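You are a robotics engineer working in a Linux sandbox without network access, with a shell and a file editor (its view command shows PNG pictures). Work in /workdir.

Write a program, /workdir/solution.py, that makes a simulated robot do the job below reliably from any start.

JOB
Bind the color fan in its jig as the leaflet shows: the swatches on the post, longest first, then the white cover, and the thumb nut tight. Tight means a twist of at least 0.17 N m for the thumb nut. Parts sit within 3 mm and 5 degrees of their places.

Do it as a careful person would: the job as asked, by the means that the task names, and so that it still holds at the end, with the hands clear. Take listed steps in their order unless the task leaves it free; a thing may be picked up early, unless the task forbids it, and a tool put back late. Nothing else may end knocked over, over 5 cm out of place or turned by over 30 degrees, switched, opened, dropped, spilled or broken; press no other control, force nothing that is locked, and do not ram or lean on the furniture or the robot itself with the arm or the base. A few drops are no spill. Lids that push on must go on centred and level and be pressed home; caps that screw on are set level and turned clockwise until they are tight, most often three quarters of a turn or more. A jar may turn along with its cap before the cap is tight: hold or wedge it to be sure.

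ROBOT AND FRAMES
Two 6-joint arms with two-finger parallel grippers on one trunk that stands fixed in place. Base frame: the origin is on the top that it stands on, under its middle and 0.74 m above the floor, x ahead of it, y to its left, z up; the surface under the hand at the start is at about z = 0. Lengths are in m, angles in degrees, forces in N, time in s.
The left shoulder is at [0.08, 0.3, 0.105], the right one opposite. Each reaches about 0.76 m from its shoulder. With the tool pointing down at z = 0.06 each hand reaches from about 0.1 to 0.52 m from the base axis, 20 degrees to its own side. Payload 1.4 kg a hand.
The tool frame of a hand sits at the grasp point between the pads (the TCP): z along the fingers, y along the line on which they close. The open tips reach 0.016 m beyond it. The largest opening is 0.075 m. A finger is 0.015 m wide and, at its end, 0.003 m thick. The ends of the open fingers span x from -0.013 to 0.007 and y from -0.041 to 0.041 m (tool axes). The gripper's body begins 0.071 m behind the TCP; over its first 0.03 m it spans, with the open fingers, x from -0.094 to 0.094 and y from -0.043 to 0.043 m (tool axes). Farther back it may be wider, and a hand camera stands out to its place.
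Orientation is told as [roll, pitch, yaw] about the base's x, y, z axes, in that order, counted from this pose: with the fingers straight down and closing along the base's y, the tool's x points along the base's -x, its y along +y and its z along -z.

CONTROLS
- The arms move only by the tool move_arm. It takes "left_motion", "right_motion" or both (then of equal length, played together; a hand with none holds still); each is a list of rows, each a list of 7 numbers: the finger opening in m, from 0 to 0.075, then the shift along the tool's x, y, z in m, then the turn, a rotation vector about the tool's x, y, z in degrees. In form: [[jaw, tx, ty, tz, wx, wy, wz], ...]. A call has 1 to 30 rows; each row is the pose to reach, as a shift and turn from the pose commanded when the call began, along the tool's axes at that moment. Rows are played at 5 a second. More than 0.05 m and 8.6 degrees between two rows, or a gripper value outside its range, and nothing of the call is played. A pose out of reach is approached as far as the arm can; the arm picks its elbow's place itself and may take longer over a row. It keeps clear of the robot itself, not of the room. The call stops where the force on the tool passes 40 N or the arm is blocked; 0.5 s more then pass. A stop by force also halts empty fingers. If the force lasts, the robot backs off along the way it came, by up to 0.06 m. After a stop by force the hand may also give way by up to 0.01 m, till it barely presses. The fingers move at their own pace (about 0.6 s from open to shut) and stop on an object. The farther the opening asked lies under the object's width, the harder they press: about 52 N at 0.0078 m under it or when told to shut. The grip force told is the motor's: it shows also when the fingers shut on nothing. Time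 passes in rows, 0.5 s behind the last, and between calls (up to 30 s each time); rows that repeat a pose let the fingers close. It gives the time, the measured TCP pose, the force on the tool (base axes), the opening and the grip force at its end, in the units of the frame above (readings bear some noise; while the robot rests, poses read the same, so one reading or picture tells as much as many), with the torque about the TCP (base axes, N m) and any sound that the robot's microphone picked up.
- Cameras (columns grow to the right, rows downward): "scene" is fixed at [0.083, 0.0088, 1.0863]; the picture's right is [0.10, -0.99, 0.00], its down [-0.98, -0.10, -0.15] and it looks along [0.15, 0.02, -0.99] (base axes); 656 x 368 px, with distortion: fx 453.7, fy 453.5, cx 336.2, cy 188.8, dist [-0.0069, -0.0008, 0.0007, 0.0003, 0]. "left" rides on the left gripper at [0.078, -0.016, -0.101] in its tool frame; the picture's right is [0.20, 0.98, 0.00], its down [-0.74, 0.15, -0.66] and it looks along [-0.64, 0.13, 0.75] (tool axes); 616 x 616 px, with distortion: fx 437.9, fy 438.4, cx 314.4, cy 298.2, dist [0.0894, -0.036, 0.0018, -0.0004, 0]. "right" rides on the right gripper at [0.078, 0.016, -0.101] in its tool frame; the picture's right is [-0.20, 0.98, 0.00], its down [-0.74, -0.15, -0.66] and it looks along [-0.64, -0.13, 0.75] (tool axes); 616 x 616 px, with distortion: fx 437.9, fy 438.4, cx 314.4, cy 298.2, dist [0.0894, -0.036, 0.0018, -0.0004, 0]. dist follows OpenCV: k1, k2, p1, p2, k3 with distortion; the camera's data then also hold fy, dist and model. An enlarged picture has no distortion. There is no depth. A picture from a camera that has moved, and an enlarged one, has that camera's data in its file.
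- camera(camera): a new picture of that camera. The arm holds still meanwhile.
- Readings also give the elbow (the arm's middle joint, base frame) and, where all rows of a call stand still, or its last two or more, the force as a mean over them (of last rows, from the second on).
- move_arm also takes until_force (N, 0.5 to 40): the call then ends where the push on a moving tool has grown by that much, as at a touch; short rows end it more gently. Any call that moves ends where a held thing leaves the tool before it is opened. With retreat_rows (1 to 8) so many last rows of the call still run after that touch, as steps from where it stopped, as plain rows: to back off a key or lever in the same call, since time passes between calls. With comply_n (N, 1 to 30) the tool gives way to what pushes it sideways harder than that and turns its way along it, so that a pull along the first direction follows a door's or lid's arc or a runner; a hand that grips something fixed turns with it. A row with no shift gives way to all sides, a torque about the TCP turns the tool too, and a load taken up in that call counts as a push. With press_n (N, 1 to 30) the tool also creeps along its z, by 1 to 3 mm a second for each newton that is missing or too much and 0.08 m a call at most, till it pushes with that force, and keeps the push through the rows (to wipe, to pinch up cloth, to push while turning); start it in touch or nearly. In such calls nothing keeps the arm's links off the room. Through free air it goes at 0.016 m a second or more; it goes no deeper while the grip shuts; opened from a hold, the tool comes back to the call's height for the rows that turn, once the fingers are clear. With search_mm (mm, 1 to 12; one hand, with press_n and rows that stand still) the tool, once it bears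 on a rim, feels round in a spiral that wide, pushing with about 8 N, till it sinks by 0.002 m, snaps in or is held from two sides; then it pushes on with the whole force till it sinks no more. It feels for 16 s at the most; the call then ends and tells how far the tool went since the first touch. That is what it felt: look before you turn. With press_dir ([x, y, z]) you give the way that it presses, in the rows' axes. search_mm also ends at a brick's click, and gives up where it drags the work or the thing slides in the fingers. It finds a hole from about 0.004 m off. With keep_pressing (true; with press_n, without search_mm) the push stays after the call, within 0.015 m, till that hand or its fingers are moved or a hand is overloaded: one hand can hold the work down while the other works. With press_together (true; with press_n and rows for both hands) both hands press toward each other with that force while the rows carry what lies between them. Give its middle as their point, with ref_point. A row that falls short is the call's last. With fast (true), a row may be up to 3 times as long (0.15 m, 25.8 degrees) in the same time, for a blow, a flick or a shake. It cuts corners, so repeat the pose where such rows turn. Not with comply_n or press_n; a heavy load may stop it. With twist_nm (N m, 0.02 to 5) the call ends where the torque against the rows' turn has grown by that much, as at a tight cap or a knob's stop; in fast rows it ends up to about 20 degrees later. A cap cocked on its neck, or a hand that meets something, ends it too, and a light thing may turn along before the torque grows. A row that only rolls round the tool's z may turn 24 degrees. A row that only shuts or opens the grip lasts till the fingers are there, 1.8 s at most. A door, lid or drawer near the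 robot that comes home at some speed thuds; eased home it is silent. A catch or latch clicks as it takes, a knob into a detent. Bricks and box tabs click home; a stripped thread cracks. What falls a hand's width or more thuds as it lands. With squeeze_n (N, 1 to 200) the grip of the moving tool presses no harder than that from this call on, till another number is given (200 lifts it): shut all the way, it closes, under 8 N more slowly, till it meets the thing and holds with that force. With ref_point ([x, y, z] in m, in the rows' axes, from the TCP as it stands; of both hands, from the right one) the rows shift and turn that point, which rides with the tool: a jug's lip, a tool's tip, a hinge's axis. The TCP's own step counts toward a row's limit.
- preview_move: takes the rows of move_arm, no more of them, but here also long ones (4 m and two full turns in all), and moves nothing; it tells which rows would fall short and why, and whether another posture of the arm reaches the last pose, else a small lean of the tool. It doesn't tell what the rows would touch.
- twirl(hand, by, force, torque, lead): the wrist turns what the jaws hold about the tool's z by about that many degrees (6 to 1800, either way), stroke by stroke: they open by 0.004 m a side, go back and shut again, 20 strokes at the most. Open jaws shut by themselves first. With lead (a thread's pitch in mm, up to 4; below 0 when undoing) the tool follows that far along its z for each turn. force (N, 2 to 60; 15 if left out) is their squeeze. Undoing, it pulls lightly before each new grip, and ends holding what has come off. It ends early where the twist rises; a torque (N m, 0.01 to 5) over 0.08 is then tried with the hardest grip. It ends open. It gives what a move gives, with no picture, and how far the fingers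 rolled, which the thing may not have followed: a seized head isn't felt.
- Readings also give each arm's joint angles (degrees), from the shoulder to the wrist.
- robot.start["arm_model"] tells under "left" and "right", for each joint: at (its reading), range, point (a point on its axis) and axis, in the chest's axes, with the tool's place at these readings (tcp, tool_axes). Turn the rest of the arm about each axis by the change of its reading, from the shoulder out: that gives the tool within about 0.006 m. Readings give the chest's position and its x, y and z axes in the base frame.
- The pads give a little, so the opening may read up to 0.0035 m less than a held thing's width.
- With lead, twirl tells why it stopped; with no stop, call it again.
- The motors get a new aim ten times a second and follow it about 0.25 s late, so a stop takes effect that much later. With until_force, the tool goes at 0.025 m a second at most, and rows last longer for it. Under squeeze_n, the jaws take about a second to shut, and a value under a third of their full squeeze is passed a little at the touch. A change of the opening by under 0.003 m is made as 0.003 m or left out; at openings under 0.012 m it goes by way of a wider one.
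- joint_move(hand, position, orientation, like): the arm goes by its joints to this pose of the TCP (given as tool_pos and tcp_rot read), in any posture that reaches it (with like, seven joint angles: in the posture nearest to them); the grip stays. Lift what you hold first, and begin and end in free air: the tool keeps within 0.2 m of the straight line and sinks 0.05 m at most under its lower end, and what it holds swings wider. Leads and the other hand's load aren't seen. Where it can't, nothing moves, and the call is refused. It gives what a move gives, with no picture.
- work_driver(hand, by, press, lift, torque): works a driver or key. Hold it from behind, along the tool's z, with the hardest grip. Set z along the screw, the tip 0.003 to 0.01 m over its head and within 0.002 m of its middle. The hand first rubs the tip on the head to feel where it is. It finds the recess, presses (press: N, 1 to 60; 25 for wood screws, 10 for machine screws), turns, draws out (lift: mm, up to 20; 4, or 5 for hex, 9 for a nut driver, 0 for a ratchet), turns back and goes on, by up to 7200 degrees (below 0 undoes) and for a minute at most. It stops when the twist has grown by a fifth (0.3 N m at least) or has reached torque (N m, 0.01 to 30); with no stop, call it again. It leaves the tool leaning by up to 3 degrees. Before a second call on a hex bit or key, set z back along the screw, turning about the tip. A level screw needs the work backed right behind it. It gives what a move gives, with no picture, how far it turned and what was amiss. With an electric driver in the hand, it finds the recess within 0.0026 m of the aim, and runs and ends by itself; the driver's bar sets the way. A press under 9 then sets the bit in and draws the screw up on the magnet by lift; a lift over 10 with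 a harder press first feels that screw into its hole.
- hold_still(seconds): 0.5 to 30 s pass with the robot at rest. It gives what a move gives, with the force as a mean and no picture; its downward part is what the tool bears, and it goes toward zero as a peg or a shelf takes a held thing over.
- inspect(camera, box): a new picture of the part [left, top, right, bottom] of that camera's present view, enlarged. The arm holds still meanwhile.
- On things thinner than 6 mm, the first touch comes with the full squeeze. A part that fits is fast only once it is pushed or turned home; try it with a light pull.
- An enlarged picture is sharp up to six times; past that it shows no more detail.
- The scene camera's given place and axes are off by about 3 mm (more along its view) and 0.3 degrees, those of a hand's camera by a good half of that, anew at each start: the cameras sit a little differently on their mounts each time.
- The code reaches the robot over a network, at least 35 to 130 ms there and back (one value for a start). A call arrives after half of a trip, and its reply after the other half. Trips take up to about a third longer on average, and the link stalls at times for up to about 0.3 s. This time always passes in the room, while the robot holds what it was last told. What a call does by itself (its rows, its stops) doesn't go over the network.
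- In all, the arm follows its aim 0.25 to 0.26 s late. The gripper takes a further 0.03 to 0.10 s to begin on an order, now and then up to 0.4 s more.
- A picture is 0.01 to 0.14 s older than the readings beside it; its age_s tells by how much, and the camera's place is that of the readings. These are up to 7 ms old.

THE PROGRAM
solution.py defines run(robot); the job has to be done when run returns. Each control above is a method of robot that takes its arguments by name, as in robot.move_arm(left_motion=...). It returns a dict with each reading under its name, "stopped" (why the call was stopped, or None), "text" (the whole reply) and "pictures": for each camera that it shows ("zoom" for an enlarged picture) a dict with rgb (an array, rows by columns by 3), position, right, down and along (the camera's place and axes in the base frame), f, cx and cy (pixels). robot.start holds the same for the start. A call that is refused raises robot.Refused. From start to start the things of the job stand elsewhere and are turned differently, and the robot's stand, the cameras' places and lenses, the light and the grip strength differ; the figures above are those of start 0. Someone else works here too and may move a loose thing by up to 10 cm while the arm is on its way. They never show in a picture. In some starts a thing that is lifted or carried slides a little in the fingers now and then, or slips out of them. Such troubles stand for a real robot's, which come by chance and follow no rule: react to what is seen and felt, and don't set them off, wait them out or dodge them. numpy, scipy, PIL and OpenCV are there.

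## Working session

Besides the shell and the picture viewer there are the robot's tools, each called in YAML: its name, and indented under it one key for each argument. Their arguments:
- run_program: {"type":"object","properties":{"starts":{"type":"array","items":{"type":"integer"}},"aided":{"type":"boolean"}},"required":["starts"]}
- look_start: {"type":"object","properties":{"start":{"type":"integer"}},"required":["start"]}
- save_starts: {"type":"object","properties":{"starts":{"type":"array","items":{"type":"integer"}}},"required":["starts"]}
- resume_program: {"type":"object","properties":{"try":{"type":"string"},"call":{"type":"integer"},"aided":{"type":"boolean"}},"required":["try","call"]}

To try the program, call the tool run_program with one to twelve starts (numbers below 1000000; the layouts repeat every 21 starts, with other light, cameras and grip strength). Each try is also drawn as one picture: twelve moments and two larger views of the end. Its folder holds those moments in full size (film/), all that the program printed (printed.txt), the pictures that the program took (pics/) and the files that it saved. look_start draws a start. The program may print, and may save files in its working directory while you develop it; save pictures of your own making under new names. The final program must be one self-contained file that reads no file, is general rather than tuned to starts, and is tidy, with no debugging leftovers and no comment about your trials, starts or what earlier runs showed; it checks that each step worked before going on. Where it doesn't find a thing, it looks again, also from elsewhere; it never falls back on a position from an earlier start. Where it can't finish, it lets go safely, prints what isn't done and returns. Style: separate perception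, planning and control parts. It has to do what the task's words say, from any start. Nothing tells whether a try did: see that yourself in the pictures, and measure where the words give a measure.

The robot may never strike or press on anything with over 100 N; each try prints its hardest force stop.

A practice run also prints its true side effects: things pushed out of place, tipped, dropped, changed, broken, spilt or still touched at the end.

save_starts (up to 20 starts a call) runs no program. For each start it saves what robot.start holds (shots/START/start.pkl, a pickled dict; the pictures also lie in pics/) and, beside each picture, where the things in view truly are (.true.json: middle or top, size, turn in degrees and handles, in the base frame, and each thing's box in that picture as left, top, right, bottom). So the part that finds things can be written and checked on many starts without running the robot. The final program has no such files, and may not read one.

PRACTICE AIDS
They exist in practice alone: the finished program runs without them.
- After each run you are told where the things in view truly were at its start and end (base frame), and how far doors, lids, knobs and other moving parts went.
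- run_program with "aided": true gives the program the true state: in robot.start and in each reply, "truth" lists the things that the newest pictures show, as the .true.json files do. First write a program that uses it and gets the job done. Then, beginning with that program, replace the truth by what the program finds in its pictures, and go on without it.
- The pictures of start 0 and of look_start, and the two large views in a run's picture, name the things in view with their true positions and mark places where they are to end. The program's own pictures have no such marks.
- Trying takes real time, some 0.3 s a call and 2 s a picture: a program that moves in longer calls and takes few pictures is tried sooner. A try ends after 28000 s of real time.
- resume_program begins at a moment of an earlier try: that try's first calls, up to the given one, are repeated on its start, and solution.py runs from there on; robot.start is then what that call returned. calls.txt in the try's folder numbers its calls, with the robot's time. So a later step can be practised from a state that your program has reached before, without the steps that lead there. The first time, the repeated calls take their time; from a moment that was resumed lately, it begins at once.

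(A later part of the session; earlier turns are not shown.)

```bash
cd /workdir/dev; cat p2_fit.py; sed -n 1,175p p3_outline.py
```

```text
# --------------------------------------------------------------------------------------
# Perception: pictures and the fitting of outlines
# --------------------------------------------------------------------------------------

class Picture:
    """A picture with its camera; `hidden` marks the pixels that the robot itself covers."""

    def __init__(self, data):
        self.rgb = np.ascontiguousarray(data["rgb"], np.float32)
        axes = np.array([data["right"], data["down"], data["along"]]).T
        self.pose = frame(Rotation.from_matrix(axes).as_matrix(), data["position"])
        self.focal = np.array([data["f"], data.get("fy", data["f"])])
        self.centre = np.array([data["cx"], data["cy"]])
        self.dist = data.get("dist")
        self.hidden = np.zeros(self.rgb.shape[:2], np.uint8)

    def pixels(self, points):
        """Where points, given in the camera's frame, appear."""
        xy = points[..., :2] / np.maximum(points[..., 2:], 1e-3)
        if self.dist is not None:
            k1, k2, p1, p2, k3 = self.dist
            x, y = xy[..., 0], xy[..., 1]
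            r2 = np.minimum(x * x + y * y, 1.5)
            gain = 1 + r2 * (k1 + r2 * (k2 + r2 * k3))
            xy = np.stack([x * gain + 2 * p1 * x * y + p2 * (r2 + 2 * x * x),
                           y * gain + p1 * (r2 + 2 * y * y) + 2 * p2 * x * y], -1)
        return np.clip(xy * self.focal + self.centre, -2e4, 2e4)

    def colours(self, pixels):
        grid = pixels.reshape(len(pixels), -1, 2).astype(np.float32)
        found = cv2.remap(self.rgb, grid, None, cv2.INTER_LINEAR, borderMode=cv2.BORDER_REPLICATE)
        return found.reshape(pixels.shape[:-1] + (3,))

    def shows(self, pixels, hidden=None):
        hidden = self.hidden if hidden is None else hidden
        u, v = np.moveaxis(np.rint(pixels).astype(int), -1, 0)
        height, width = hidden.shape
        inside = (u >= 1) & (v >= 1) & (u < width - 1) & (v < height - 1)
        return inside & (hidden[np.clip(v, 0, height - 1), np.clip(u, 0, width - 1)] == 0)

    def table_colour(self):
        """The middle one of the picture's greyish colours."""
        colours = self.rgb[::4, ::4][self.hidden[::4, ::4] == 0]
        high, low = colours.max(1), colours.min(1)
        grey = colours[(high > 50) & (low > 0.66 * high)]
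        return np.median(grey, 0) if len(grey) > 100 else np.full(3, 128.0)

    def hide(self, bodies, margin):
        """Mark convex bodies, given in the map's frame, as hidden."""
        self.hidden = self.covered_by([carry(inverse(self.pose), b) for b in bodies], margin)

    def covered_by(self, bodies, margin=0.0):
        """`hidden` with convex bodies added, each given by points in the camera's frame."""
        mask = self.hidden.copy()
        for body in bodies:
            body = body[body[:, 2] > 0.01]
            if len(body) < 3:
                continue
            hull = cv2.convexHull(np.rint(self.pixels(body)).astype(np.int32))
            cv2.fillConvexPoly(mask, hull, 1)
            width = int(2 * margin * self.focal[0] / body[:, 2].mean())
            if width:
                cv2.polylines(mask, [hull], True, 1, min(width, 200))
        return mask


# Points on edges, with the edge's direction and the way from the inside to the outside.
# `measure` turns colours into a number that falls by about one across such an edge.
Edges = namedtuple("Edges", "name points along outward measure")
Fit = namedtuple("Fit", "pose covariance found expected")


def ring_edges(name, centre, radius, measure, inward=False, count=16):
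    outward = circle(1.0, count)
    return Edges(name, centre + radius * outward, np.cross(Z, outward),
                 -outward if inward else outward, measure)


def line_edges(name, start, end, outward, measure, pitch=0.002):
    start, end = np.array(start, float), np.array(end, float)
    count = max(2, int(np.linalg.norm(end - start) / pitch + 0.3))
    points = start + (np.arange(count)[:, None] + 0.5) / count * (end - start)
    return Edges(name, points, np.tile(unit(end - start), (count, 1)),
                 np.tile(outward, (count, 1)), measure)


def some_edges(edges, keep):
    return edges._replace(points=edges.points[keep], along=edges.along[keep],
                          outward=edges.outward[keep])


def trace_edges(picture, pose, edges, reach, hidden):
    """Search across each edge point, `reach` metres to either side, for the edge in the picture.

    Returns the points in view, the edge's pixels, its normals and which were found.
    """
    points = carry(pose, edges.points)
    pixels = picture.pixels(points)
    along = unit(picture.pixels(carry(pose, edges.points + 1e-4 * edges.along)) - pixels)
    normal = along[:, ::-1] * [1, -1]
    outward = picture.pixels(carry(pose, edges.points + 1e-4 * edges.outward)) - pixels
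    normal *= np.where(np.sum(normal * outward, 1) < 0, -1, 1)[:, None]
    seen = (points[:, 2] > 0.02) & picture.shows(pixels + 4 * normal, hidden) \
        & picture.shows(pixels - 4 * normal, hidden)
    if not seen.any():
        return None
    pixels, along, normal = pixels[seen], along[seen], normal[seen]
    width = np.clip(reach * picture.focal[0] / points[seen, 2], 1.5, 60)[:, None]
    steps = np.arange(-np.ceil(width.max()) - 4, np.ceil(width.max()) + 4.1, 0.5)
    across = pixels[:, None] + steps[:, None] * normal[:, None]
    colours = np.mean([picture.colours(across + k * along[:, None]) for k in (-1.5, 0, 1.5)], 0)
    offsets = np.arange(-3, 3.1, 0.5)
    kernel = -offsets * np.exp(-0.5 * (offsets / 1.2) ** 2)
    kernel /= kernel[kernel > 0].sum()
    fall = cv2.filter2D(edges.measure(colours).astype(np.float32), -1, kernel[None],
                        borderType=cv2.BORDER_REPLICATE)
    peak = np.zeros(fall.shape, bool)
    peak[:, 1:-1] = (fall[:, 1:-1] >= fall[:, :-2]) & (fall[:, 1:-1] > fall[:, 2:])
    usable = peak & (np.abs(steps) <= width) & picture.shows(across, hidden)
    rating = np.where(usable, fall * np.exp(-0.5 * (steps / width) ** 2), 0)
    best = np.clip(rating.argmax(1), 1, len(steps) - 2)
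    rows = np.arange(len(best))
    before, top, after = (fall[rows, best + k] for k in (-1, 0, 1))
    fine = 0.25 * (before - after) / np.minimum(before - 2 * top + after, -1e-6)
    where = steps[best] + np.clip(fine, -0.5, 0.5)
    found = (rating[rows, best] > 0) & (top > 0.15)
    return edges.points[seen], pixels + where[:, None] * normal, normal, found


def fit_outline(picture, outline, prior, covariance, reaches, bodies=(), hidden=None, start=None):
    """The pose of a thing in the camera's frame that lays its edges on those in the picture.

    `outline(eye, reach)` gives the edges as seen from the point `eye` of the thing's frame;
    `bodies` are convex bodies in that frame which hide some of them.
    """
    pose = prior if start is None else start
    belief = np.linalg.inv(covariance)
    result = Fit(pose, covariance, {}, {})
    for reach in reaches:
        mask = picture.covered_by([carry(pose, body) for body in bodies], 0.0007)
        if hidden is not None:
            mask |= hidden
        traced = [(edges.name, trace_edges(picture, pose, edges, reach, mask))
                  for edges in outline(inverse(pose)[:3, 3], reach) if len(edges.points)]
        traced = [(name, trace) for name, trace in traced if trace is not None]
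        if not traced:
            break
        names = np.concatenate([[name] * len(trace[0]) for name, trace in traced])
        points, pixels, normal, found = (np.concatenate(c) for c in zip(*[t for _, t in traced]))
        per_metre = picture.focal[0] / carry(pose, points)[:, 2]

        def misses(guess):
            return np.sum((picture.pixels(carry(guess, points)) - pixels) * normal, 1)

        for share in (1.0, 0.6, 0.4, 0.3, 0.25):
            miss = misses(pose)
            slopes = np.array([misses(pose @ from_step(s * 1e-5)) - miss
                               for s in np.eye(6)]).T / 1e-5
            scale = np.maximum(share * reach * per_metre, 0.7)
            weight = found / (1 + (miss / scale) ** 2) ** 2 / np.maximum(0.5 * scale, 1.0) ** 2
            knowledge = belief + slopes.T @ (slopes * weight[:, None])
            pull = belief @ to_step(inverse(prior) @ pose) + slopes.T @ (weight * miss)
            pose = pose @ from_step(-np.linalg.solve(knowledge, pull))
        good = found & (np.abs(misses(pose)) < np.maximum(0.0004 * per_metre, 1.0))
        kinds = sorted(set(names))
        result = Fit(pose, np.linalg.inv(knowledge),
                     {kind: int(good[names == kind].sum()) for kind in kinds},
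                     {kind: int((names == kind).sum()) for kind in kinds})
    return result


def agreement(fit, *kinds):
    """The share of the expected edge points that were found where the fit puts them."""
    kinds = kinds or fit.expected
    return sum(fit.found.get(k, 0) for k in kinds) / max(1, sum(fit.expected.get(k, 0) for k in kinds))


# --------------------------------------------------------------------------------------
# Perception: colours and outlines of the things
# --------------------------------------------------------------------------------------

# Hue, its tolerance and the range of saturation, with the table's colour counted as grey.
TINTS = {"red": (0, 11, 0.42, 1.1), "orange": (20, 8, 0.60, 1.1), "yellow": (45, 9, 0.50, 1.1),
         "green": (129, 35, 0.25, 1.1), "blue": (227, 30, 0.35, 1.1),
         "brass": (39, 10, 0.50, 1.1), "wood": (30, 11, 0.27, 0.62)}


def ramp(values, middle, width):
    return np.clip(0.5 + (values - middle) / width, 0, 1)


def hsv_of(colours):
    rows = np.ascontiguousarray(colours, np.float32).reshape(-1, 1, 3)
    return np.moveaxis(cv2.cvtColor(rows, cv2.COLOR_RGB2HSV).reshape(colours.shape), -1, 0)


def evidence(name, colours):
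    """From 0 to 1, how well colours (relative to the table's) suit a named one."""
    hue, saturation, value = hsv_of(colours)
    if name == "white":  # brighter than the table, and less green
        rosy = np.minimum(colours[..., 0], colours[..., 2]) / np.maximum(colours[..., 1], 0.01) - 1
        return ramp(value + 3 * np.clip(rosy, -0.02, 0.04), 1.2, 0.16) * ramp(-saturation, -0.22, 0.1)
    if name == "black":
        return ramp(-value, -0.65, 0.2) * ramp(-saturation, -0.35, 0.1)
    middle, tolerance, least, most = TINTS[name]
    return ramp(-np.abs(wrap(hue - middle)), -tolerance, 0.5 * tolerance) * ramp(value, 0.2, 0.1) \
        * ramp(saturation, least, 0.12) * ramp(-saturation, -most, 0.12)


def woodiness(colours):
    return (colours[..., 0] - colours[..., 2]) / 100


def greyness(colours):
    return 3 * colours.min(-1) / (colours.max(-1) + 5) + colours.min(-1) / 100


def darkness(colours):
    return -2 * np.log(colours.mean(-1) + 5)


def contrast(colours):
    """The measure that best parts the two sides of the edge near the middle of each row."""
    middle = colours.shape[1] // 2
    change = colours[:, middle - 9:middle - 3].mean(1) - colours[:, middle + 4:middle + 10].mean(1)
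    size = np.linalg.norm(change, axis=1, keepdims=True)
    return np.einsum("ijk,ik->ij", colours, unit(change) / np.maximum(size, 35.0))


def fingertip_outline(gap):
    """The edges of the two fingertips that the hand's own camera sees, in the tool's frame."""
    edges = []
    for side in (-1, 1):
        for out, *ends in [(1, (0.0055, 0.0032, 0.014), (0.0062, 0.0048, 0.002)),
                           (-1, (0.004, 0, TIP), (-0.004, 0, TIP)),
                           (-1, (-0.0066, 0, 0.0145), (-0.0195, 0, 0.0))]:
            start, end = (np.array(ends) + gap / 2 * Y) * [1, side, 1]
            edges.append(line_edges("finger", start, end, out * side * Y, darkness, 0.0012))
    return lambda eye, reach: edges


def jig_outline(eye, reach):
    """The edges of the jig's wood: round the plate, the pocket and the screws; and the pins' tops."""
    def sides(xs, y):
        return [(np.array([xs[0], -y, 0]), np.array([xs[0], y, 0]), -X),
                (np.array([xs[1], -y, 0]), np.array([xs[1], y, 0]), X),
                (np.array([xs[0], y, 0]), np.array([xs[1], y, 0]), Y),
                (np.array([xs[0], -y, 0]), np.array([xs[1], -y, 0]), -Y)]

    edges = []
    for start, end, out in sides(PLATE_X, PLATE_Y):
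        height = PLATE_BEVEL if (eye - start) @ out > 0 else PLATE_TOP - PLATE_BEVEL
        ray = unit(np.array([(eye - start) @ out, eye[2] - height]))
        offset = height * Z + PLATE_BEVEL * ((ray[1] - 1) * out - ray[0] * Z)
        edges.append(line_edges("end" if out[0] else "side", start + offset, end + offset, out,
                                woodiness, 0.002 if out[0] else 0.003))
    for start, end, out in sides(POCKET_X, POCKET_Y):
        edges.append(line_edges("pocket", start + POCKET_TOP * Z, end + POCKET_TOP * Z, -out,
                                woodiness, 0.002 if out[0] else 0.004))
    if reach < 0.004:
        edges += [ring_edges("end", at, 0.004, woodiness, inward=True) for at in SCREWS]
    if reach < 0.0015:
        edges += [ring_edges("pin", pin + PIN_TOP * Z, PIN_TOP_RADIUS, contrast) for pin in PINS]
    elif reach < 0.004:
        edges += [ring_edges("pin", pin + PIN_TOP * Z, PIN_TOP_RADIUS, greyness) for pin in PINS]
    return edges


def leaflet_outline(table):
    """The foot and the lower halves of the sides of the leaflet's board."""
    def paper(colours):
        return evidence("white", colours / table)

    half, (x, z) = LEAFLET_WIDTH / 2, np.multiply(LEAFLET_TOP, 0.6)
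    edges = [line_edges("foot", (0, -half, 0), (0, half, 0), -X, paper, 0.008)]
    edges += [line_edges("side", (0, side * half, 0), (x, side * half, z), side * Y, paper, 0.005)
              for side in (-1, 1)]
    return lambda eye, reach: edges


def part_outline(part, table):
    """A part's silhouette, found by its colour; from close by also its top face and its hole."""
    def tint(colours):
        if part.colour == "white":
            return 3 * np.log(colours.min(-1) + 10)
        return evidence(part.colour, colours / table)

    points, outward = rim_of(part)
    along = np.cross(Z, outward)
    ends = np.abs(outward[:, 0]) > 0.5
    top = points + part.height * Z

    def outline(eye, reach):
        facing = np.sum(unit(eye - points) * outward, 1)
        fine = reach < 0.0015
        rim = Edges("side", np.where(facing[:, None] > 0, points, top), along, outward,
                    contrast if fine else tint)
        edges = [some_edges(rim, ~ends), some_edges(rim, ends)._replace(name="end")]
        if fine:
            brink = Edges("brink", top, along, outward, contrast)
            edges += [some_edges(brink, facing * part.height > 0.002),
                      ring_edges("hole", part.height * Z, HOLE_RADIUS, contrast, True, 24)]
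        return edges
    return outline


def face_share(picture, part, pose, table):
    """The share of a part's top face that has the part's colour, of what is in view."""
    points, outward = rim_of(part)
    inner = carry(pose, points - 0.004 * outward + part.height * Z)
    pixels = picture.pixels(inner)
    seen = picture.shows(pixels) & (inner[:, 2] > 0.02)
    if seen.sum() < 8:
        return 0.0
    colours = picture.colours(pixels[seen]) / table
    if part.colour == "white":
        _, saturation, value = hsv_of(colours)
        return np.mean((saturation < 0.25) & (value > 0.9))
    return evidence(part.colour, colours).mean()


# --------------------------------------------------------------------------------------
# Perception: finding things from above
# --------------------------------------------------------------------------------------

class TopView:
    """Pictures laid onto a square of a level plane, in colours relative to the table's."""

    def __init__(self, pictures, tables, centre, reach, pitch):
        self.pitch, self.height = pitch, centre[2]
        self.corner = np.array(centre[:2]) - reach
        steps = np.arange(0, 2 * reach, pitch)
        grid = np.dstack([*np.meshgrid(steps, steps), 0 * np.add.outer(steps, steps)])
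        grid += [*self.corner, self.height]
        self.colours = np.ones(grid.shape, np.float32)
        self.seen = np.zeros(grid.shape[:2], bool)
        for picture, table in zip(pictures, tables):
            points = carry(inverse(picture.pose), grid)
            pixels = picture.pixels(points)
            fresh = picture.shows(pixels) & (points[..., 2] > 0.02) & ~self.seen
            self.colours[fresh] = picture.colours(pixels)[fresh] / table
            self.seen |= fresh

    def cells(self, points):
        return (np.asarray(points)[..., :2] - self.corner) / self.pitch

    def sample(self, layer, points):
        cells = self.cells(points).astype(np.float32).reshape(-1, points.shape[-2], 2)
        found = cv2.remap(layer.astype(np.float32), cells, None, cv2.INTER_LINEAR)
        return found.reshape(points.shape[:-1])

    def ignore(self, points):
```

```bash
cd /workdir/dev; cat v.py; python v.py 015_start0 86r 86 100 106r 2>&1 | tail -3; grep -n "^2[3-5][0-9] \|^#2[3-5][0-9]" ../runs/015_start0/calls.log | head -40
```

```text
# usage: v.py run n n n ...  (draws logged fits); suffix r = raw
for f in('p1_common','p1b_shapes','p2_fit','p3_outline','p3b_map','dbg'): exec(open(f'/workdir/dev/{f}.py').read())
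import glob
PN={p.name:p for p in PARTS}
def rundir(a): return sorted(glob.glob('/workdir/runs/'+a+'*'))[-1]
_C={}
def pics(run):
    if run not in _C: _C[run]=pickle.load(open(run+'/pics.pkl','rb'))
    return _C[run]
def load(run,n):
    e=pics(run)[n]; p=Picture.__new__(Picture); p.rgb=cv2.imread(f'{run}/p{n}.png')[...,::-1].astype(np.float32); p.pose=e['pose']; p.focal=e['focal']; p.centre=e['centre']; p.dist=e['dist']; p.hidden=np.zeros(p.rgb.shape[:2],np.uint8)
    p.hidden=p.covered_by([carry(inverse(e['mount']),b) for b in gripper_bodies(e['gap'])],0.0015); p.table=e.get('table'); return p,e
if __name__=='__main__':
    run=rundir(sys.argv[1]); ims=[]
    for a in sys.argv[2:]:
        n=int(a.strip('r')); p,e=load(run,n); im=p.rgb[...,::-1].astype(np.uint8).copy()
        if 'r' not in a:
            im=draw(p,np.eye(4),lambda e,r:[]); hid=p.hidden
            for name,pose in dict(e['fits']).items():
                rel=inverse(p.pose)@pose
                if name=='jig': im=draw(p,rel,jig_outline,im=im,col=(255,255,0),hidden=hid)
                else:
                    im=draw(p,rel,part_outline(PN[name],p.table_colour),im=im)
                    if e['part']: hid=p.covered_by([carry(rel,body_of(PN[name]))],0.001)
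        cv2.putText(im,'p%d'%n,(5,20),0,0.7,(0,255,255),2); ims.append(im)
    sheet(ims,3 if len(ims)!=4 else 2)
```

View /workdir/dev/m.png

```text
The path /workdir/dev/m.png does not exist. Please provide a valid path.
```

```bash
cd /workdir/dev; cat dbg.py; ls -la /workdir/m.png /workdir/dev/*.png 2>/dev/null | head; head -5 ../runs/015_start0/calls.log
```

```text
import pickle,sys,os
def draw(pic,pose,outline,reach=0.001,hidden=None,im=None,col=(0,255,0)):
    hidden=pic.hidden if hidden is None else hidden
    if im is None:
        im=pic.rgb[...,::-1].clip(0,255).astype(np.uint8).copy()
        cs,_=cv2.findContours(hidden,cv2.RETR_LIST,cv2.CHAIN_APPROX_NONE); cv2.drawContours(im,cs,-1,(255,0,255),1)
    for e in outline(inverse(pose)[:3,3],reach):
        if not len(e.points): continue
        t=trace_edges(pic,pose,e,reach,hidden)
        if t is None: continue
        P,px,n,f=t; uv=pic.pixels(carry(pose,P)); m=np.abs(((uv-px)*n).sum(1))
        for a,ok,mm in zip(uv,f,m):
            cv2.circle(im,(int(a[0]*16),int(a[1]*16)),20,col if ok and mm<1.2 else (0,0,255),-1,cv2.LINE_AA,4)
    return im
def tool_read(r,h):
    return frame(Rotation.from_euler('xyz',r[h+'_tcp_rot'],degrees=True).as_matrix(),r[h+'_tool_pos'])@FINGERS_DOWN
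def sheet(ims,cols,f='/workdir/m.png',width=1850):
    h=max(i.shape[0] for i in ims);w=max(i.shape[1] for i in ims)
    W=np.zeros((h*((len(ims)+cols-1)//cols),w*cols,3),np.uint8)
    for k,i in enumerate(ims): W[(k//cols)*h:(k//cols)*h+i.shape[0],(k%cols)*w:(k%cols)*w+i.shape[1]]=i
    if W.shape[1]>width: W=cv2.resize(W,None,fx=width/W.shape[1],fy=width/W.shape[1],interpolation=cv2.INTER_AREA)
    cv2.imwrite(f,W)
def st(pose):
    s=to_step(pose); return '[%6.2f %6.2f %6.2f | %5.2f %5.2f %5.2f]'%(*(s[:3]*1e3),*np.degrees(s[3:]))
np.set_printoptions(precision=4,suppress=True,linewidth=200)
class Spy:
    def __init__(s,robot,f='calls.log'): s.r=robot; s.start=robot.start; s.Refused=robot.Refused; s.f=open(f,'w',buffering=1); s.n=0
    def __getattr__(s,name):
        def call(**kw):
            s.n+=1; t0=__import__('time').time(); r=getattr(s.r,name)(**kw); print('%4.1f'%(__import__('time').time()-t0),end=' ',file=s.f)
            side='left' if ('left_motion' in kw or kw.get('hand')=='left') else 'right'
            if side+'_tool_pos' in r and name!='preview_move':
                m=kw.get(side+'_motion'); o={k:v for k,v in kw.items() if 'motion' not in k}
                a='' if m is None else '%dx jaw %.0f %s %s'%(len(m),m[-1][0]*1e3,(np.array(m[-1][1:4])*1e3).round(1).tolist(),np.round(m[-1][4:],1).tolist())
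                print(s.n,'%.1f'%r['clock'],name,side[0],a,o or '','->',(np.array(r[side+'_tool_pos'])*1e3).round(1).tolist(),r[side+'_tcp_rot'],'F',r[side+'_force'],'T',r[side+'_wrist_torque'],'q',[r[side+'_joint angles'][i] for i in(0,1,3,4,5,6)],'%.1f'%(r[side+'_finger_gap']*1e3),r[side+'_grasp_force'],r['stopped'] or '',
                      ' | '.join(l for l in r['text'].split('\n') if not l.startswith(('clock','left_','right_','chest','left joints','right joints','stopped'))),file=s.f)
            else: print(s.n,name,kw if name!='preview_move' else r['text'],file=s.f)
            return r
        return call
-rw-r--r-- 1 agent agent 1874710 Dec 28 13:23 /workdir/m.png
 1.3 1 camera {'camera': 'scene'}
 1.0 2 inspect {'camera': 'scene', 'box': [106, 0, 438, 186]}
 0.8 3 inspect {'camera': 'scene', 'box': [106, 133, 438, 320]}
 0.8 4 inspect {'camera': 'scene', 'box': [323, 0, 656, 186]}
 0.9 5 inspect {'camera': 'scene', 'box': [323, 133, 656, 320]}
```

View /workdir/m.png

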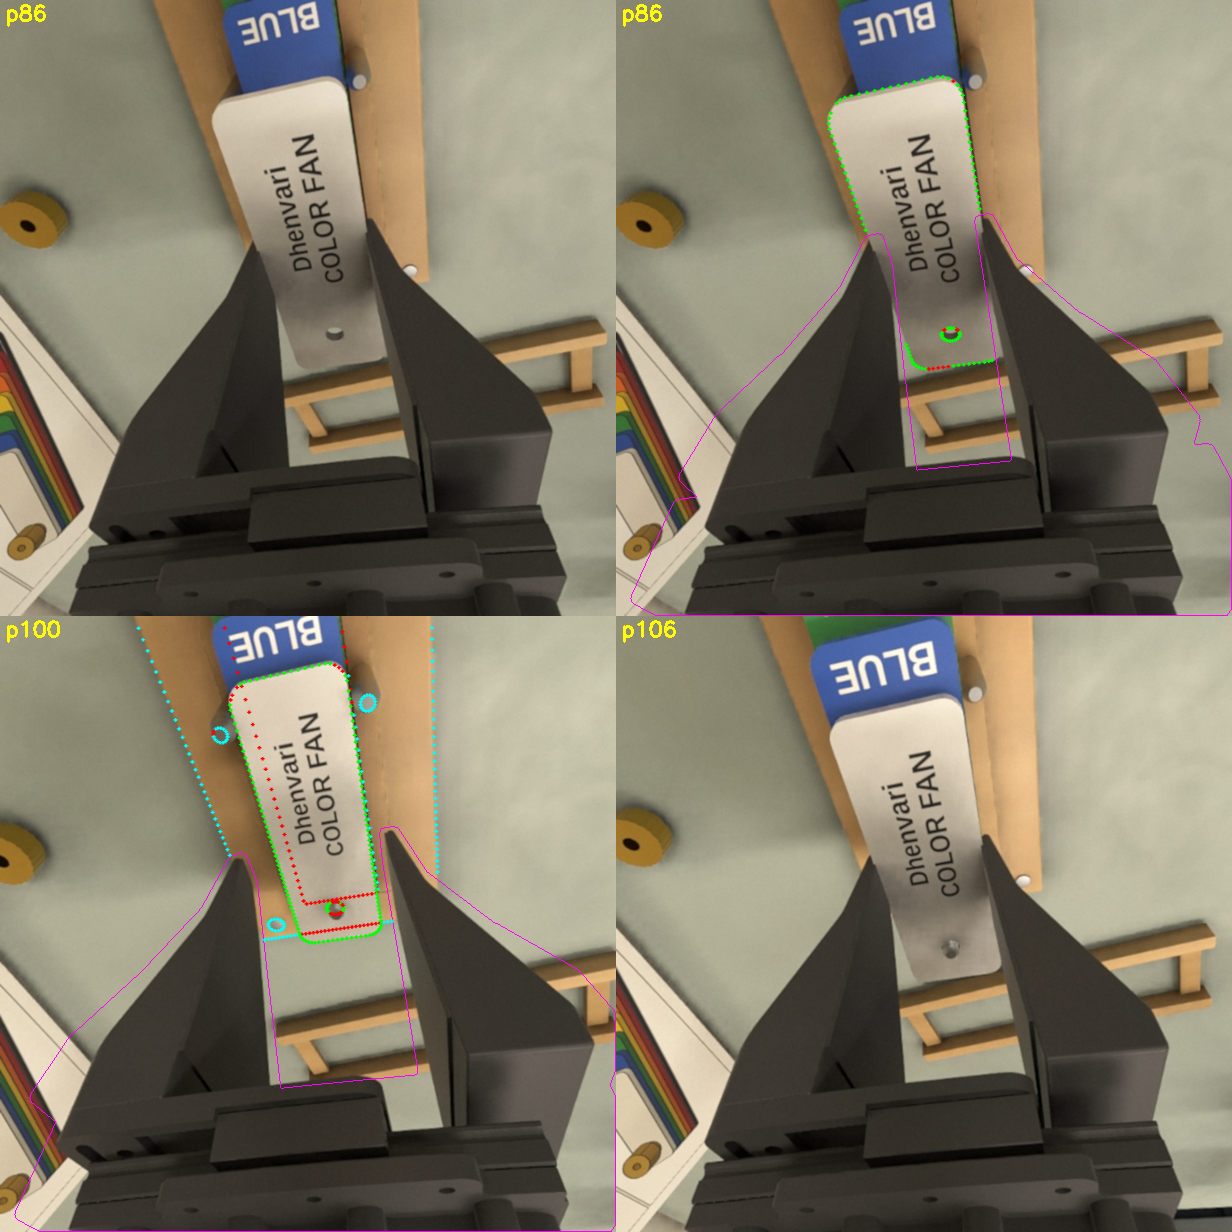

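```bash
cd /workdir/runs; cat 015_start5/log.txt | cut -c1-200 | tail -8; tail -3 015_start5/calls.log | cut -c1-400; echo; grep -v "follow\| post " 015_start3/log.txt | cut -c1-170
```

```text
    ~~~~~~~~~~^^^^^^^
  File "solution.py", line 1321, in swing
    self.play([pose @ offset for pose in path])
    ~~~~~~~~~^^^^^^^^^^^^^^^^^^^^^^^^^^^^^^^^^^
  File "solution.py", line 1270, in play
    raise Trouble(reply["stopped"])
<run_path>.Trouble: stopped in row 5 (left hand): the arm was blocked; the commanded pose is now the measured one
real time 10
 0.8 6 inspect {'camera': 'scene', 'box': [287, 100, 585, 267]}
 1.0 7 inspect {'camera': 'scene', 'box': [287, 200, 585, 368]}
 3.6 8 2.1 move_arm l 19x jaw 75 [338.8, 183.9, -18.8] [-0.9, -2.6, -90.1]  -> [365.2, 362.0, 125.0] [0.1, 1.8, 11.6] F [-6.9, -3.4, -2.7] T [-0.01, 0.05, 0.08] q [-11.4, 20.1, 81.1, 80.5, 90.1, 0.2] 75.1 0.1 stopped in row 5 (left hand): the arm was blocked; the commanded pose is now the measured one the left forearm leant on something, up to 12 N | stops so far: 1

overview 14 pics jig (271 -19 0.0 y-90.0 l0.0) leaflet (462 -1 0.0 y12.9 l0.0) red(400 -309 12.0 y-115.0 l0.0) orange(284 241 12.0 y-82.0 l0.0) yellow(149 215 12.0 y-82.0
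#16 PLAN red swatch right x20 h-180 p-0 r0 d2.5 
 calibrated right p0 0.97 en 77/77 pi 19/22 po 57/60 si 72/72 [ 18.94   0.08  -0.62 | -2.22 -1.51 -2.70]
 locate p1 (404 -310 10.6 y-115.4 l1.6) 1.00 en 21/21 ho 24/24 si 92/92
 picked gap 32.9 [  0.99   0.08   0.22 | -0.06  0.38 -0.29] p7 1.00 en 19/19 ho 24/24 si 20/20
 #46 sink True [  0.56  -0.18  40.83 | -0.08  0.06  0.15] lag [ 0.2 -1.5  0.7]
 #48 wriggled [  1.05   0.71  36.27 |  0.12  0.26 -0.14] lag [ 0.6 -1.1  5.7]
 #49 wriggled [  0.65   0.23  36.14 |  0.12  0.26 -0.04] lag [ 0.2 -0.7  4.8]
 #50 wriggled [  0.91   0.72  36.06 |  0.01 -0.04 -0.05] lag [ 0.7 -1.   5. ]
 #51 wriggled [  0.31   0.12  36.11 |  0.02  0.36 -0.04] lag [ 0.1 -0.4  4.8]
 #51 sink False [  0.31   0.12  36.11 |  0.02  0.36 -0.04] lag [ 0.1 -0.4  4.8]
 SEATED True red swatch [  0.19   0.02  -0.04 |  0.54 -0.35  0.32] p14 0.77 en 18/21 ho 17/24 si 73/95 t=78
#57 PLAN orange swatch left x15 h0 p10 r0 d2.5 
 calibrated left p15 1.00 en 96/96 pi 31/31 po 27/27 si 147/147 [  5.35  -4.41   0.01 | -1.68 -0.43  2.27]
 locate p16 (282 240 12.7 y-81.8 l0.8) 1.00 en 41/42 ho 24/24 si 152/152
 picked gap 32.9 [  0.20  -0.15   0.25 |  0.28 -0.59  0.59] p22 0.99 br 14/14 en 20/21 ho 24/24 si 24/24
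 #87 sink True [ -0.54  -0.25  40.96 | -0.03  0.00  0.10] lag [-0.2 -0.5  1.8]
 #88 sink True [  0.76  -0.06  23.25 |  0.06 -0.09  0.01] lag [-0.1 -0.7  1.8]
 SEATED True orange swatch [  0.52  -0.05   0.50 | -0.33  0.10  0.05] p27 0.94 en 36/42 ho 17/24 si 152/152 t=128
#94 PLAN yellow swatch left x0 h0 p-0 r0 d2.5 
 locate p28 (150 212 13.3 y-82.2 l0.5) 0.96 en 34/42 ho 24/24 si 138/138
   ! pick the fingers missed the yellow swatch
Trying again: the fingers missed the yellow swatch.
#113 PLAN yellow swatch left x0 h0 p-0 r0 d2.5 
 locate p34 (150 213 12.3 y-82.0 l0.5) 0.93 en 28/42 ho 24/24 si 138/138
   ! pick the fingers missed the yellow swatch
Trying again: the fingers missed the yellow swatch.
#131 PLAN yellow swatch left x0 h0 p-0 r0 d2.5 
 locate p40 (150 213 11.8 y-81.9 l0.4) 0.94 en 30/42 ho 24/24 si 138/138
   ! pick the fingers missed the yellow swatch
Trying again: the fingers missed the yellow swatch.
#149 PLAN yellow swatch left x0 h0 p-0 r0 d2.5 
 locate p46 (150 213 12.1 y-81.8 l0.2) 0.94 en 30/42 ho 24/24 si 138/138
   ! pick the fingers missed the yellow swatch
Trying again: the fingers missed the yellow swatch.
Traceback (most recent call last):
  File "solution.py", line 1733, in run
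    try: _run(Spy(robot))
         ~~~~^^^^^^^^^^^^
  File "solution.py", line 1633, in run
    Job(robot).work()
    ~~~~~~~~~~~~~~~^^
  File "solution.py", line 1629, in work
    raise Trouble(f"the {part.name} could not be brought to its seat")
<run_path>.Trouble: the yellow swatch could not be brought to its seat
real time 798
```

```bash
cd /workdir/runs; grep -v "follow\| post " 015_start19/log.txt | cut -c1-150
```

```text
overview 14 pics jig (320 -79 0.0 y-90.0 l0.0) leaflet (502 -101 0.0 y14.2 l0.0) red(322 -364 12.0 y-71.0 l0.0) orange(322 180 12.0 y-96.0 l0.0) yello
#16 PLAN red swatch right x0 h-180 p-10 r0 d2.5 
 calibrated right p0 0.97 en 77/77 pi 31/32 po 63/70 si 85/85 [  1.05   2.02  -0.15 | -1.63 -0.83  3.54]
 locate p1 (319 -368 11.5 y-71.5 l0.7) 1.00 en 21/21 ho 24/24 si 76/76
 picked gap 33.2 [  0.21  -0.07  -0.61 | -0.46  0.32 -0.24] p7 1.00 en 17/17 ho 24/24 si 23/23
 #48 wriggled [  0.17   1.37  42.32 | -0.43 -0.32 -0.18] lag [ 1.5 -0.1  1.4]
 #48 sink True [  0.17   1.37  42.32 | -0.43 -0.32 -0.18] lag [ 1.5 -0.1  1.4]
 #50 wriggled [ -0.12   0.83  17.86 | -0.62 -0.43 -0.31] lag [0.9 0.2 0.9]
 #50 sink True [ -0.12   0.83  17.86 | -0.62 -0.43 -0.31] lag [0.9 0.2 0.9]
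 SEATED False red swatch [  0.46  -0.19   3.79 |  0.65 -0.96 -0.05] p15 0.95 en 20/21 ho 20/24 si 71/72 t=66
Trying again: the red swatch is not seen on its seat.
#56 PLAN red swatch right x35 h-180 p-0 r0 d2.5 
 locate p16 (321 -81 19.5 y-90.1 l0.8) 0.88 en 20/21 ho 12/24 si 99/104
 picked gap 32.8 [ -3.19  -0.06  -2.05 |  0.95  0.85  0.03] p23 1.00 en 19/19 ho 24/24 si 26/26
 #84 sink True [  0.13   0.38  41.69 |  0.07  0.02  0.39] lag [-0.   0.8  1.3]
 #85 sink True [ -2.05   0.08  15.84 | -0.15 -0.08  0.09] lag [0.2 2.  1.2]
 SEATED True red swatch [  0.37   0.26   2.13 |  0.70 -1.79 -0.40] p28 0.72 en 18/21 ho 16/24 si 79/111 t=101
#91 PLAN orange swatch left x5 h0 p10 r0 d2.5 
 calibrated left p29 0.99 en 136/136 pi 32/32 po 25/27 si 151/151 [ 12.56  -0.15   7.32 |  3.57 -1.93  2.37]
 locate p30 (319 184 11.8 y-95.3 l0.5) 0.99 en 40/42 ho 24/24 si 152/152
 picked gap 33.2 [ -0.02  -0.03   0.29 | -0.02 -0.10  0.30] p36 0.96 br 12/15 en 21/21 ho 24/24 si 20/20
 #122 wriggled [  2.02  -0.25  46.90 |  0.45 -0.29 -0.12] lag [-0.4 -1.9  5.3]
 #123 wriggled [  2.70  -1.45  46.39 |  0.56 -0.48 -0.20] lag [-1.6 -2.6  4.6]
 #124 wriggled [  2.27  -0.72  46.29 |  0.46 -0.27 -0.13] lag [-1.  -2.2  5. ]
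 #125 wriggled [  2.49  -0.93  46.28 |  0.55 -0.38 -0.21] lag [-1.1 -2.4  5.1]
 #125 sink False [  2.49  -0.93  46.28 |  0.55 -0.38 -0.21] lag [-1.1 -2.4  5.1]
 #135 wriggled [  2.41  -0.02  46.29 |  0.33 -0.51 -0.03] lag [-0.2 -2.3  4.7]
 #136 wriggled [  2.52  -0.37  46.05 |  0.53 -0.49 -0.10] lag [-0.6 -2.3  4.9]
 #137 wriggled [  2.35   0.05  46.34 |  0.64 -0.69  0.03] lag [-0.2 -2.2  5.4]
 #138 wriggled [  2.32   0.10  46.33 |  0.73 -0.49 -0.07] lag [-0.2 -2.2  5.1]
 #138 sink False [  2.32   0.10  46.33 |  0.73 -0.49 -0.07] lag [-0.2 -2.2  5.1]
 #148 wriggled [  1.93  -1.89  46.16 |  0.15 -0.48 -0.10] lag [-2.  -1.8  4.7]
 #149 wriggled [  2.30  -2.34  45.94 |  0.26 -0.57 -0.19] lag [-2.5 -2.2  4.8]
 #150 wriggled [  2.38  -2.33  45.85 |  0.25 -0.47 -0.19] lag [-2.5 -2.2  4.9]
 #151 wriggled [  2.17  -0.91  46.40 |  0.35 -0.58 -0.16] lag [-1.1 -1.9  5.5]
 #151 sink False [  2.17  -0.91  46.40 |  0.35 -0.58 -0.16] lag [-1.1 -1.9  5.5]
Trying again: the orange swatch does not go over the post.
#161 PLAN orange swatch right x35 h-180 p-0 r0 d-0.0 
 locate p49 (234 -93 1.4 y179.6 l0.2) 1.00 en 21/21 ho 24/24 si 110/110
 picked gap 32.8 [ -0.00  -0.25  -0.42 |  0.15  0.14  0.37] p56 1.00 en 18/18 ho 24/24 si 26/26
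 #193 sink True [  0.01   0.54  40.80 |  0.08  0.19  0.02] lag [-0.1  2.  -0.2]
 #194 sink True [ -1.67   0.07  19.64 | -0.13  0.18 -0.08] lag [0.1 1.6 1.5]
 SEATED True orange swatch [ -0.31   0.46   0.82 | -0.60  0.43 -0.23] p63 0.93 en 19/21 ho 16/24 si 106/106 t=295
#200 PLAN yellow swatch left x10 h0 p10 r0 d2.5 
 locate p64 (183 187 13.6 y-95.6 l0.5) 0.99 en 40/42 ho 24/24 si 138/138
 picked gap 33.2 [  0.08   0.12   0.73 |  0.09 -0.13 -0.49] p70 0.98 br 14/14 en 20/21 ho 23/24 si 24/24
 #226 wriggled [  1.52  -1.04  46.03 |  0.05  0.00 -0.03] lag [-1.2 -1.4  4.5]
 #227 wriggled [  1.46  -0.73  45.98 |  0.16 -0.19 -0.00] lag [-0.9 -1.3  5. ]
 #228 wriggled [  2.14  -1.53  45.67 |  0.17 -0.18 -0.01] lag [-1.7 -2.   4.7]
 #229 wriggled [  1.63  -0.65  45.51 |  0.06  0.00 -0.03] lag [-0.8 -1.5  4.6]
 #229 sink False [  1.63  -0.65  45.51 |  0.06  0.00 -0.03] lag [-0.8 -1.5  4.6]
 #239 wriggled [  2.24  -1.48  45.44 |  0.10 -0.00  0.06] lag [-1.6 -2.2  4.4]
 #240 wriggled [  1.97  -0.71  45.49 |  0.21 -0.19  0.18] lag [-0.8 -1.9  4.6]
 #241 wriggled [  2.51  -1.29  45.22 |  0.11  0.01  0.05] lag [-1.4 -2.5  4.3]
 #242 wriggled [  2.76  -0.21  45.38 |  0.21 -0.20  0.18] lag [-0.3 -2.7  4.5]
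 #242 sink False [  2.76  -0.21  45.38 |  0.21 -0.20  0.18] lag [-0.3 -2.7  4.5]
 #252 wriggled [  1.01   0.72  44.07 |  0.28 -0.03  0.11] lag [ 0.6 -0.9  3.2]
 #253 wriggled [  1.00   1.14  44.08 |  0.27 -0.03  0.11] lag [ 1.  -0.9  3.2]
 #254 wriggled [  1.73   0.32  44.33 |  0.38 -0.12  0.03] lag [ 0.1 -1.6  3.5]
 #255 wriggled [  1.61   0.78  44.34 |  0.37 -0.12  0.03] lag [ 0.6 -1.6  3.5]
 #255 sink False [  1.61   0.78  44.34 |  0.37 -0.12  0.03] lag [ 0.6 -1.6  3.5]
Trying again: the yellow swatch does not go over the post.
#265 PLAN yellow swatch right x35 h-180 p-0 r0 d-0.0 
 locate p83 (233 -64 1.4 y179.6 l0.3) 1.00 en 21/21 ho 24/24 si 108/108
 picked gap 32.8 [ -0.28  -0.04  -0.31 |  0.09  0.27  0.01] p89 1.00 en 19/19 ho 24/24 si 26/26
 #293 sink True [  0.30   1.42  41.36 |  0.09  0.10 -0.25] lag [ 1.1 -0.4  2. ]
 #294 sink True [ -0.34   0.78  24.23 | -0.01  0.09 -0.25] lag [0.6 0.3 2.1]
 SEATED True yellow swatch [ -0.03   0.52   0.55 | -0.23  0.20 -0.28] p94 0.93 en 18/21 ho 16/24 si 109/109 t=478
#300 PLAN green swatch right x35 h0 p-10 r0 d2.5 
 locate p95 (389 -364 10.8 y-71.4 l1.2) 1.00 en 42/42 ho 24/24 si 124/124
 picked gap 33.0 [  0.61  -0.04   0.15 |  0.07 -0.28  0.11] p101 1.00 en 1/1 ho 24/24 si 36/36
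 #325 sink True [  0.78  -0.01  42.11 |  0.00  0.05  0.04] lag [-1.6 -1.6  4.1]
 #327 wriggled [  0.24  -0.22  33.23 |  0.39  0.26  0.08] lag [-0.2 -0.3  2.2]
 #329 wriggled [  0.06   0.19  31.34 |  0.19  0.15  0.01] lag [ 0.2 -0.1  1.8]
 #329 sink True [  0.06   0.19  31.34 |  0.19  0.15  0.01] lag [ 0.2 -0.1  1.8]
 SEATED True green swatch [ -0.36  -0.44   0.61 |  0.19  0.21  0.10] p106 0.86 en 34/42 ho 7/24 si 123/124 t=527
#335 PLAN blue swatch right x35 h-180 p10 r0 d2.5 
 locate p107 (252 167 16.1 y-95.7 l0.3) 1.00 en 21/21 ho 24/24 si 99/99
 picked gap 33.0 [ -0.86  -0.07   0.99 |  0.27  0.25  0.08] p114 1.00 en 19/19 ho 24/24 si 30/30
 #363 sink True [ -0.94  -0.60  41.32 | -0.10  0.25 -0.14] lag [ 1.5 -0.4  2.2]
 #365 wriggled [ -0.19   0.58  36.18 | -0.18  0.23 -0.12] lag [0.5 0.2 2.1]
 #365 sink True [ -0.19   0.58  36.18 | -0.18  0.23 -0.12] lag [0.5 0.2 2.1]
 SEATED True blue swatch [  0.31   0.06   0.49 |  0.12  0.03 -0.13] p119 0.96 en 24/24 ho 19/24 si 107/109 t=570
#371 PLAN white cover right x25 h0 p-20 r0 d2.5 
 locate p120 (265 -420 11.3 y-71.3 l1.5) 1.00 en 42/42 ho 24/24 si 96/96
   ! pick the white cover is not where it was a moment ago
Trying again: the white cover is not where it was a moment ago.
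#384 PLAN white cover right x25 h0 p-20 r0 d2.5 
 locate p125 (265 -419 11.5 y-71.2 l1.5) 1.00 en 42/42 ho 24/24 si 96/96
   ! pick the white cover is not where it was a moment ago
Trying again: the white cover is not where it was a moment ago.
#396 PLAN white cover right x25 h0 p-20 r0 d2.5 
 locate p130 (264 -419 11.7 y-71.3 l1.1) 1.00 en 42/42 ho 24/24 si 96/96
   ! pick the white cover is not where it was a moment ago
Trying again: the white cover is not where it was a moment ago.
#408 PLAN white cover right x25 h0 p-20 r0 d2.5 
 locate p135 (264 -419 11.7 y-71.2 l1.2) 1.00 en 42/42 ho 24/24 si 96/96
   ! pick the white cover is not where it was a moment ago
Trying again: the white cover is not where it was a moment ago.
Traceback (most recent call last):
  File "solution.py", line 1733, in run
    try: _run(Spy(robot))
         ~~~~^^^^^^^^^^^^
  File "solution.py", line 1633, in run
    Job(robot).work()
    ~~~~~~~~~~~~~~~^^
  File "solution.py", line 1629, in work
    raise Trouble(f"the {part.name} could not be brought to its seat")
<run_path>.Trouble: the white cover could not be brought to its seat
real time 3502
```

```bash
cd /workdir/runs; grep "^ #1[12][0-9] \|^ #13[0-5] \|^ #2[12][0-9] \|^ #24[4-9] \|^ #25[0-2] " 015_start19/log.txt | cut -c1-215; grep "^ *[0-9.]* 1\(1[3-9]\|2[0-3]\) " 015_start19/calls.log | cut -c1-250
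```

```text
 #114 post [  1.01   1.80  78.00 | -0.01 -0.45 -0.34] lag [0. 0. 0.] held [ 4.6 -0.  13.3] jig [-1.6  0.1 -0.4] | p37 0.88 br 7/15 en 33/39 ho 23/24 si 56/58 | p37 0.98 en 35/35 po 4/6 si 72/72
 #116 post [ -0.24  -0.65  54.65 |  0.20  0.51 -0.02] lag [-2.2 -1.2 -2.3] held [ 4.6 -0.  13.3] jig [-0.2 -1.8 -0.3] | p38 0.91 br 6/15 en 38/39 ho 22/24 si 58/58 | p38 0.99 en 79/79 po 4/6 si 77/77
 #118 post [ -0.35  -1.11  50.78 |  0.26  0.31 -0.04] lag [-2.6 -0.7 -3.6] held [ 4.6 -0.  13.3] jig [-0.5 -1.4 -0.4] | p39 0.93 br 7/15 en 39/39 ho 23/24 si 58/58 | p39 0.99 en 85/85 pi 6/7 po 5/6 si 73/73
 #120 post [  0.57  -0.83  52.20 |  0.15  0.00 -0.08] lag [-2.5 -0.6 -0.8] held [ 4.6 -0.  13.3] jig [-1.1 -0.8 -0.8] | p40 0.90 br 4/15 en 38/39 ho 23/24 si 58/58 | p40 0.99 en 79/79 pi 2/2 po 4/6 si 74/74
 #122 wriggled [  2.02  -0.25  46.90 |  0.45 -0.29 -0.12] lag [-0.4 -1.9  5.3]
 #123 wriggled [  2.70  -1.45  46.39 |  0.56 -0.48 -0.20] lag [-1.6 -2.6  4.6]
 #124 wriggled [  2.27  -0.72  46.29 |  0.46 -0.27 -0.13] lag [-1.  -2.2  5. ]
 #125 wriggled [  2.49  -0.93  46.28 |  0.55 -0.38 -0.21] lag [-1.1 -2.4  5.1]
 #125 sink False [  2.49  -0.93  46.28 |  0.55 -0.38 -0.21] lag [-1.1 -2.4  5.1]
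 #127 post [  3.44  -1.07  58.61 |  0.22 -0.11 -0.09] lag [-1.7 -2.  -1.9] held [ 4.6 -0.  13.3] jig [-0.2 -2.3 -1. ] | p41 0.93 br 6/15 en 38/39 ho 24/24 si 58/58 | p41 0.99 en 63/63 po 5/6 si 78/78
 #129 post [  0.11  -3.19  53.23 | -0.20  0.58 -0.14] lag [-3.4 -1.4 -4.9] held [ 4.6 -0.  13.3] jig [-1.  -0.8 -0.2] | p42 0.91 br 5/15 en 39/39 ho 22/24 si 58/58 | p42 0.99 en 87/87 pi 7/7 po 5/6 si 69/69
 #131 post [  0.14  -2.34  52.95 |  0.00  0.16 -0.16] lag [-4.5 -1.1 -4.4] held [ 4.6 -0.  13.3] jig [-1.5 -0.3 -0.6] | p43 0.92 br 6/15 en 39/39 ho 22/24 si 58/58 | p43 0.98 en 84/84 pi 7/8 po 4/6 si 72/72
 #133 post [  1.39   1.19  52.71 |  0.33 -0.43 -0.03] lag [-3.2 -2.4 -0.8] held [ 4.6 -0.  13.3] jig [-1.2 -0.7 -0.8] | p44 0.93 br 5/15 en 39/39 ho 24/24 si 58/58 | p44 0.99 en 66/66 po 5/6 si 81/81
 #135 wriggled [  2.41  -0.02  46.29 |  0.33 -0.51 -0.03] lag [-0.2 -2.3  4.7]
 #218 post [  0.29  -0.51  77.53 |  0.01 -0.38 -0.59] lag [0. 0. 0.] held [ 9.4  0.1 12. ] jig [-0.3 -1.6  0.3] | p71 0.92 br 5/14 en 38/38 ho 24/24 si 55/56 | p71 0.98 en 22/22 po 4/6 si 72/72
 #220 post [  1.54  -0.28  55.75 | -0.18  0.44 -0.23] lag [-0.4 -1.6 -1.9] held [ 9.4  0.1 12. ] jig [-0.2 -1.8 -0.3] | p72 0.94 br 8/14 en 37/38 ho 23/24 si 56/56 | p72 0.99 en 58/58 po 4/6 si 79/79
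 #222 post [  1.32  -0.45  49.86 | -0.03  0.36  0.17] lag [-1.4 -2.7 -4.3] held [ 9.4  0.1 12. ] jig [-0.2 -2.5 -0.5] | p73 0.95 br 9/14 en 37/38 ho 24/24 si 56/56 | p73 0.99 en 67/67 pi 2/2 po 4/5 si 79/79
 #224 post [  0.37  -1.38  48.51 | -0.05  0.20  0.16] lag [-0.7 -1.7 -4.6] held [ 9.4  0.1 12. ] jig [-1.1 -0.6 -0.3] | p74 0.95 br 8/14 en 38/38 ho 24/24 si 56/56 | p74 0.98 en 72/73 pi 8/8 po 4/6 si 77/77
 #226 wriggled [  1.52  -1.04  46.03 |  0.05  0.00 -0.03] lag [-1.2 -1.4  4.5]
 #227 wriggled [  1.46  -0.73  45.98 |  0.16 -0.19 -0.00] lag [-0.9 -1.3  5. ]
 #228 wriggled [  2.14  -1.53  45.67 |  0.17 -0.18 -0.01] lag [-1.7 -2.   4.7]
 #229 wriggled [  1.63  -0.65  45.51 |  0.06  0.00 -0.03] lag [-0.8 -1.5  4.6]
 #229 sink False [  1.63  -0.65  45.51 |  0.06  0.00 -0.03] lag [-0.8 -1.5  4.6]
 #244 post [  4.07   1.36  59.35 | -0.26  0.04  0.32] lag [ 0.5 -2.2 -0.4] held [ 9.4  0.1 12. ] jig [-0.5 -1.5 -0.4] | p79 0.93 br 8/15 en 38/38 ho 22/24 si 56/56 | p79 0.99 en 35/35 po 5/6 si 88/88
 #246 post [ -0.37  -1.35  52.00 | -0.17  0.28  0.11] lag [-0.2 -1.9 -4.9] held [ 9.4  0.1 12. ] jig [-0.5 -1.1  0.2] | p80 0.95 br 9/14 en 38/38 ho 22/24 si 55/55 | p80 1.00 en 71/71 pi 2/2 po 6/6 si 78/78
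 #248 post [ -0.35  -1.37  52.00 | -0.13  0.28  0.12] lag [-1.4 -1.6 -5.9] held [ 9.4  0.1 12. ] jig [-0.7 -1.3 -0.7] | p81 0.93 br 7/14 en 38/38 ho 22/24 si 55/55 | p81 1.00 en 70/70 pi 2/2 po 6/6 si 78/78
 #250 post [  0.63  -0.50  49.96 |  0.07  0.05 -0.12] lag [-2.2 -3.  -3. ] held [ 9.4  0.1 12. ] jig [ 0.2 -1.6  1.2] | p82 0.92 br 6/14 en 37/38 ho 23/24 si 55/55 | p82 0.99 en 70/70 pi 2/3 po 5/5 si 78/78
 #252 wriggled [  1.01   0.72  44.07 |  0.28 -0.03  0.11] lag [ 0.6 -0.9  3.2]
16.1 113 138.4 move_arm l 10x jaw 0 [-263.7, 14.2, 36.1] [-1.4, -2.7, -5.3]  -> [314.1, -87.4, 100.2] [3.5, -11.8, -88.6] F [5.9, -7.6, 2.1] T [0.02, 0.08, -0.06] q [58.4, 44.0, 48.6, 75.4, 87.1, -29.5] 33.2 55.0  
 2.5 114 camera {'camera': 'left'}
14.4 115 140.9 move_arm l 8x jaw 0 [4.8, -2.7, 20.4] [-0.1, 0.4, -0.3]  -> [310.5, -88.2, 76.8] [3.4, -11.0, -88.5] F [1.5, -1.8, 1.1] T [0.03, 0.05, -0.03] q [58.9, 43.4, 54.9, 70.4, 87.6, -29.0] 33.2 54.8  
 1.8 116 camera {'camera': 'left'}
 5.1 117 141.9 move_arm l 1x jaw 0 [0.3, 0.5, 2.6] [0.2, -0.4, -0.1]  -> [310.7, -87.8, 72.9] [3.3, -11.2, -88.4] F [2.3, -3.8, 0.9] T [0.03, 0.03, -0.01] q [58.8, 42.9, 56.6, 69.0, 87.4, -29.0] 33.2 55.3  
 2.1 118 camera {'camera': 'left'}
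 5.6 119 143.0 move_arm l 1x jaw 0 [0.1, 0.8, 1.8] [0.2, -0.2, -0.1]  -> [311.7, -88.0, 73.9] [3.1, -11.5, -88.3] F [-1.8, 2.1, -0.5] T [-0.01, -0.01, 0.07] q [58.6, 43.0, 56.2, 69.2, 87.1, -29.1] 33.2 55.1  
 2.5 120 camera {'camera': 'left'}
15.6 121 145.5 move_arm l 8x jaw 0 [2.3, 0.1, 11.0] [0.1, 0.0, -0.1]  -> [312.7, -89.1, 68.5] [3.3, -11.7, -88.3] F [1.9, -3.7, 3.4] T [0.12, 0.07, 0.02] q [58.6, 43.0, 57.5, 67.6, 87.1, -29.1] 33.2 55.0  
36.5 122 151.2 move_arm l 25x jaw 0 [-0.2, -2.2, 0.0] [0.1, 0.5, 0.1]  -> [312.2, -89.5, 68.7] [3.4, -11.8, -88.4] F [2.6, -4.1, 2.4] T [0.05, 0.01, 0.02] q [58.7, 42.9, 57.7, 67.5, 87.1, -29.0] 33.2 55.0  
34.1 123 156.8 move_arm l 25x jaw 0 [-0.0, 0.0, -0.2] [-0.0, 0.0, 0.0]  -> [311.0, -90.2, 68.2] [3.5, -12.0, -88.5] F [-0.8, 2.5, 1.4] T [-0.04, 0.04, -0.01] q [58.8, 42.5, 58.4, 66.9, 87.1, -29.0] 33.2 55.3  
```

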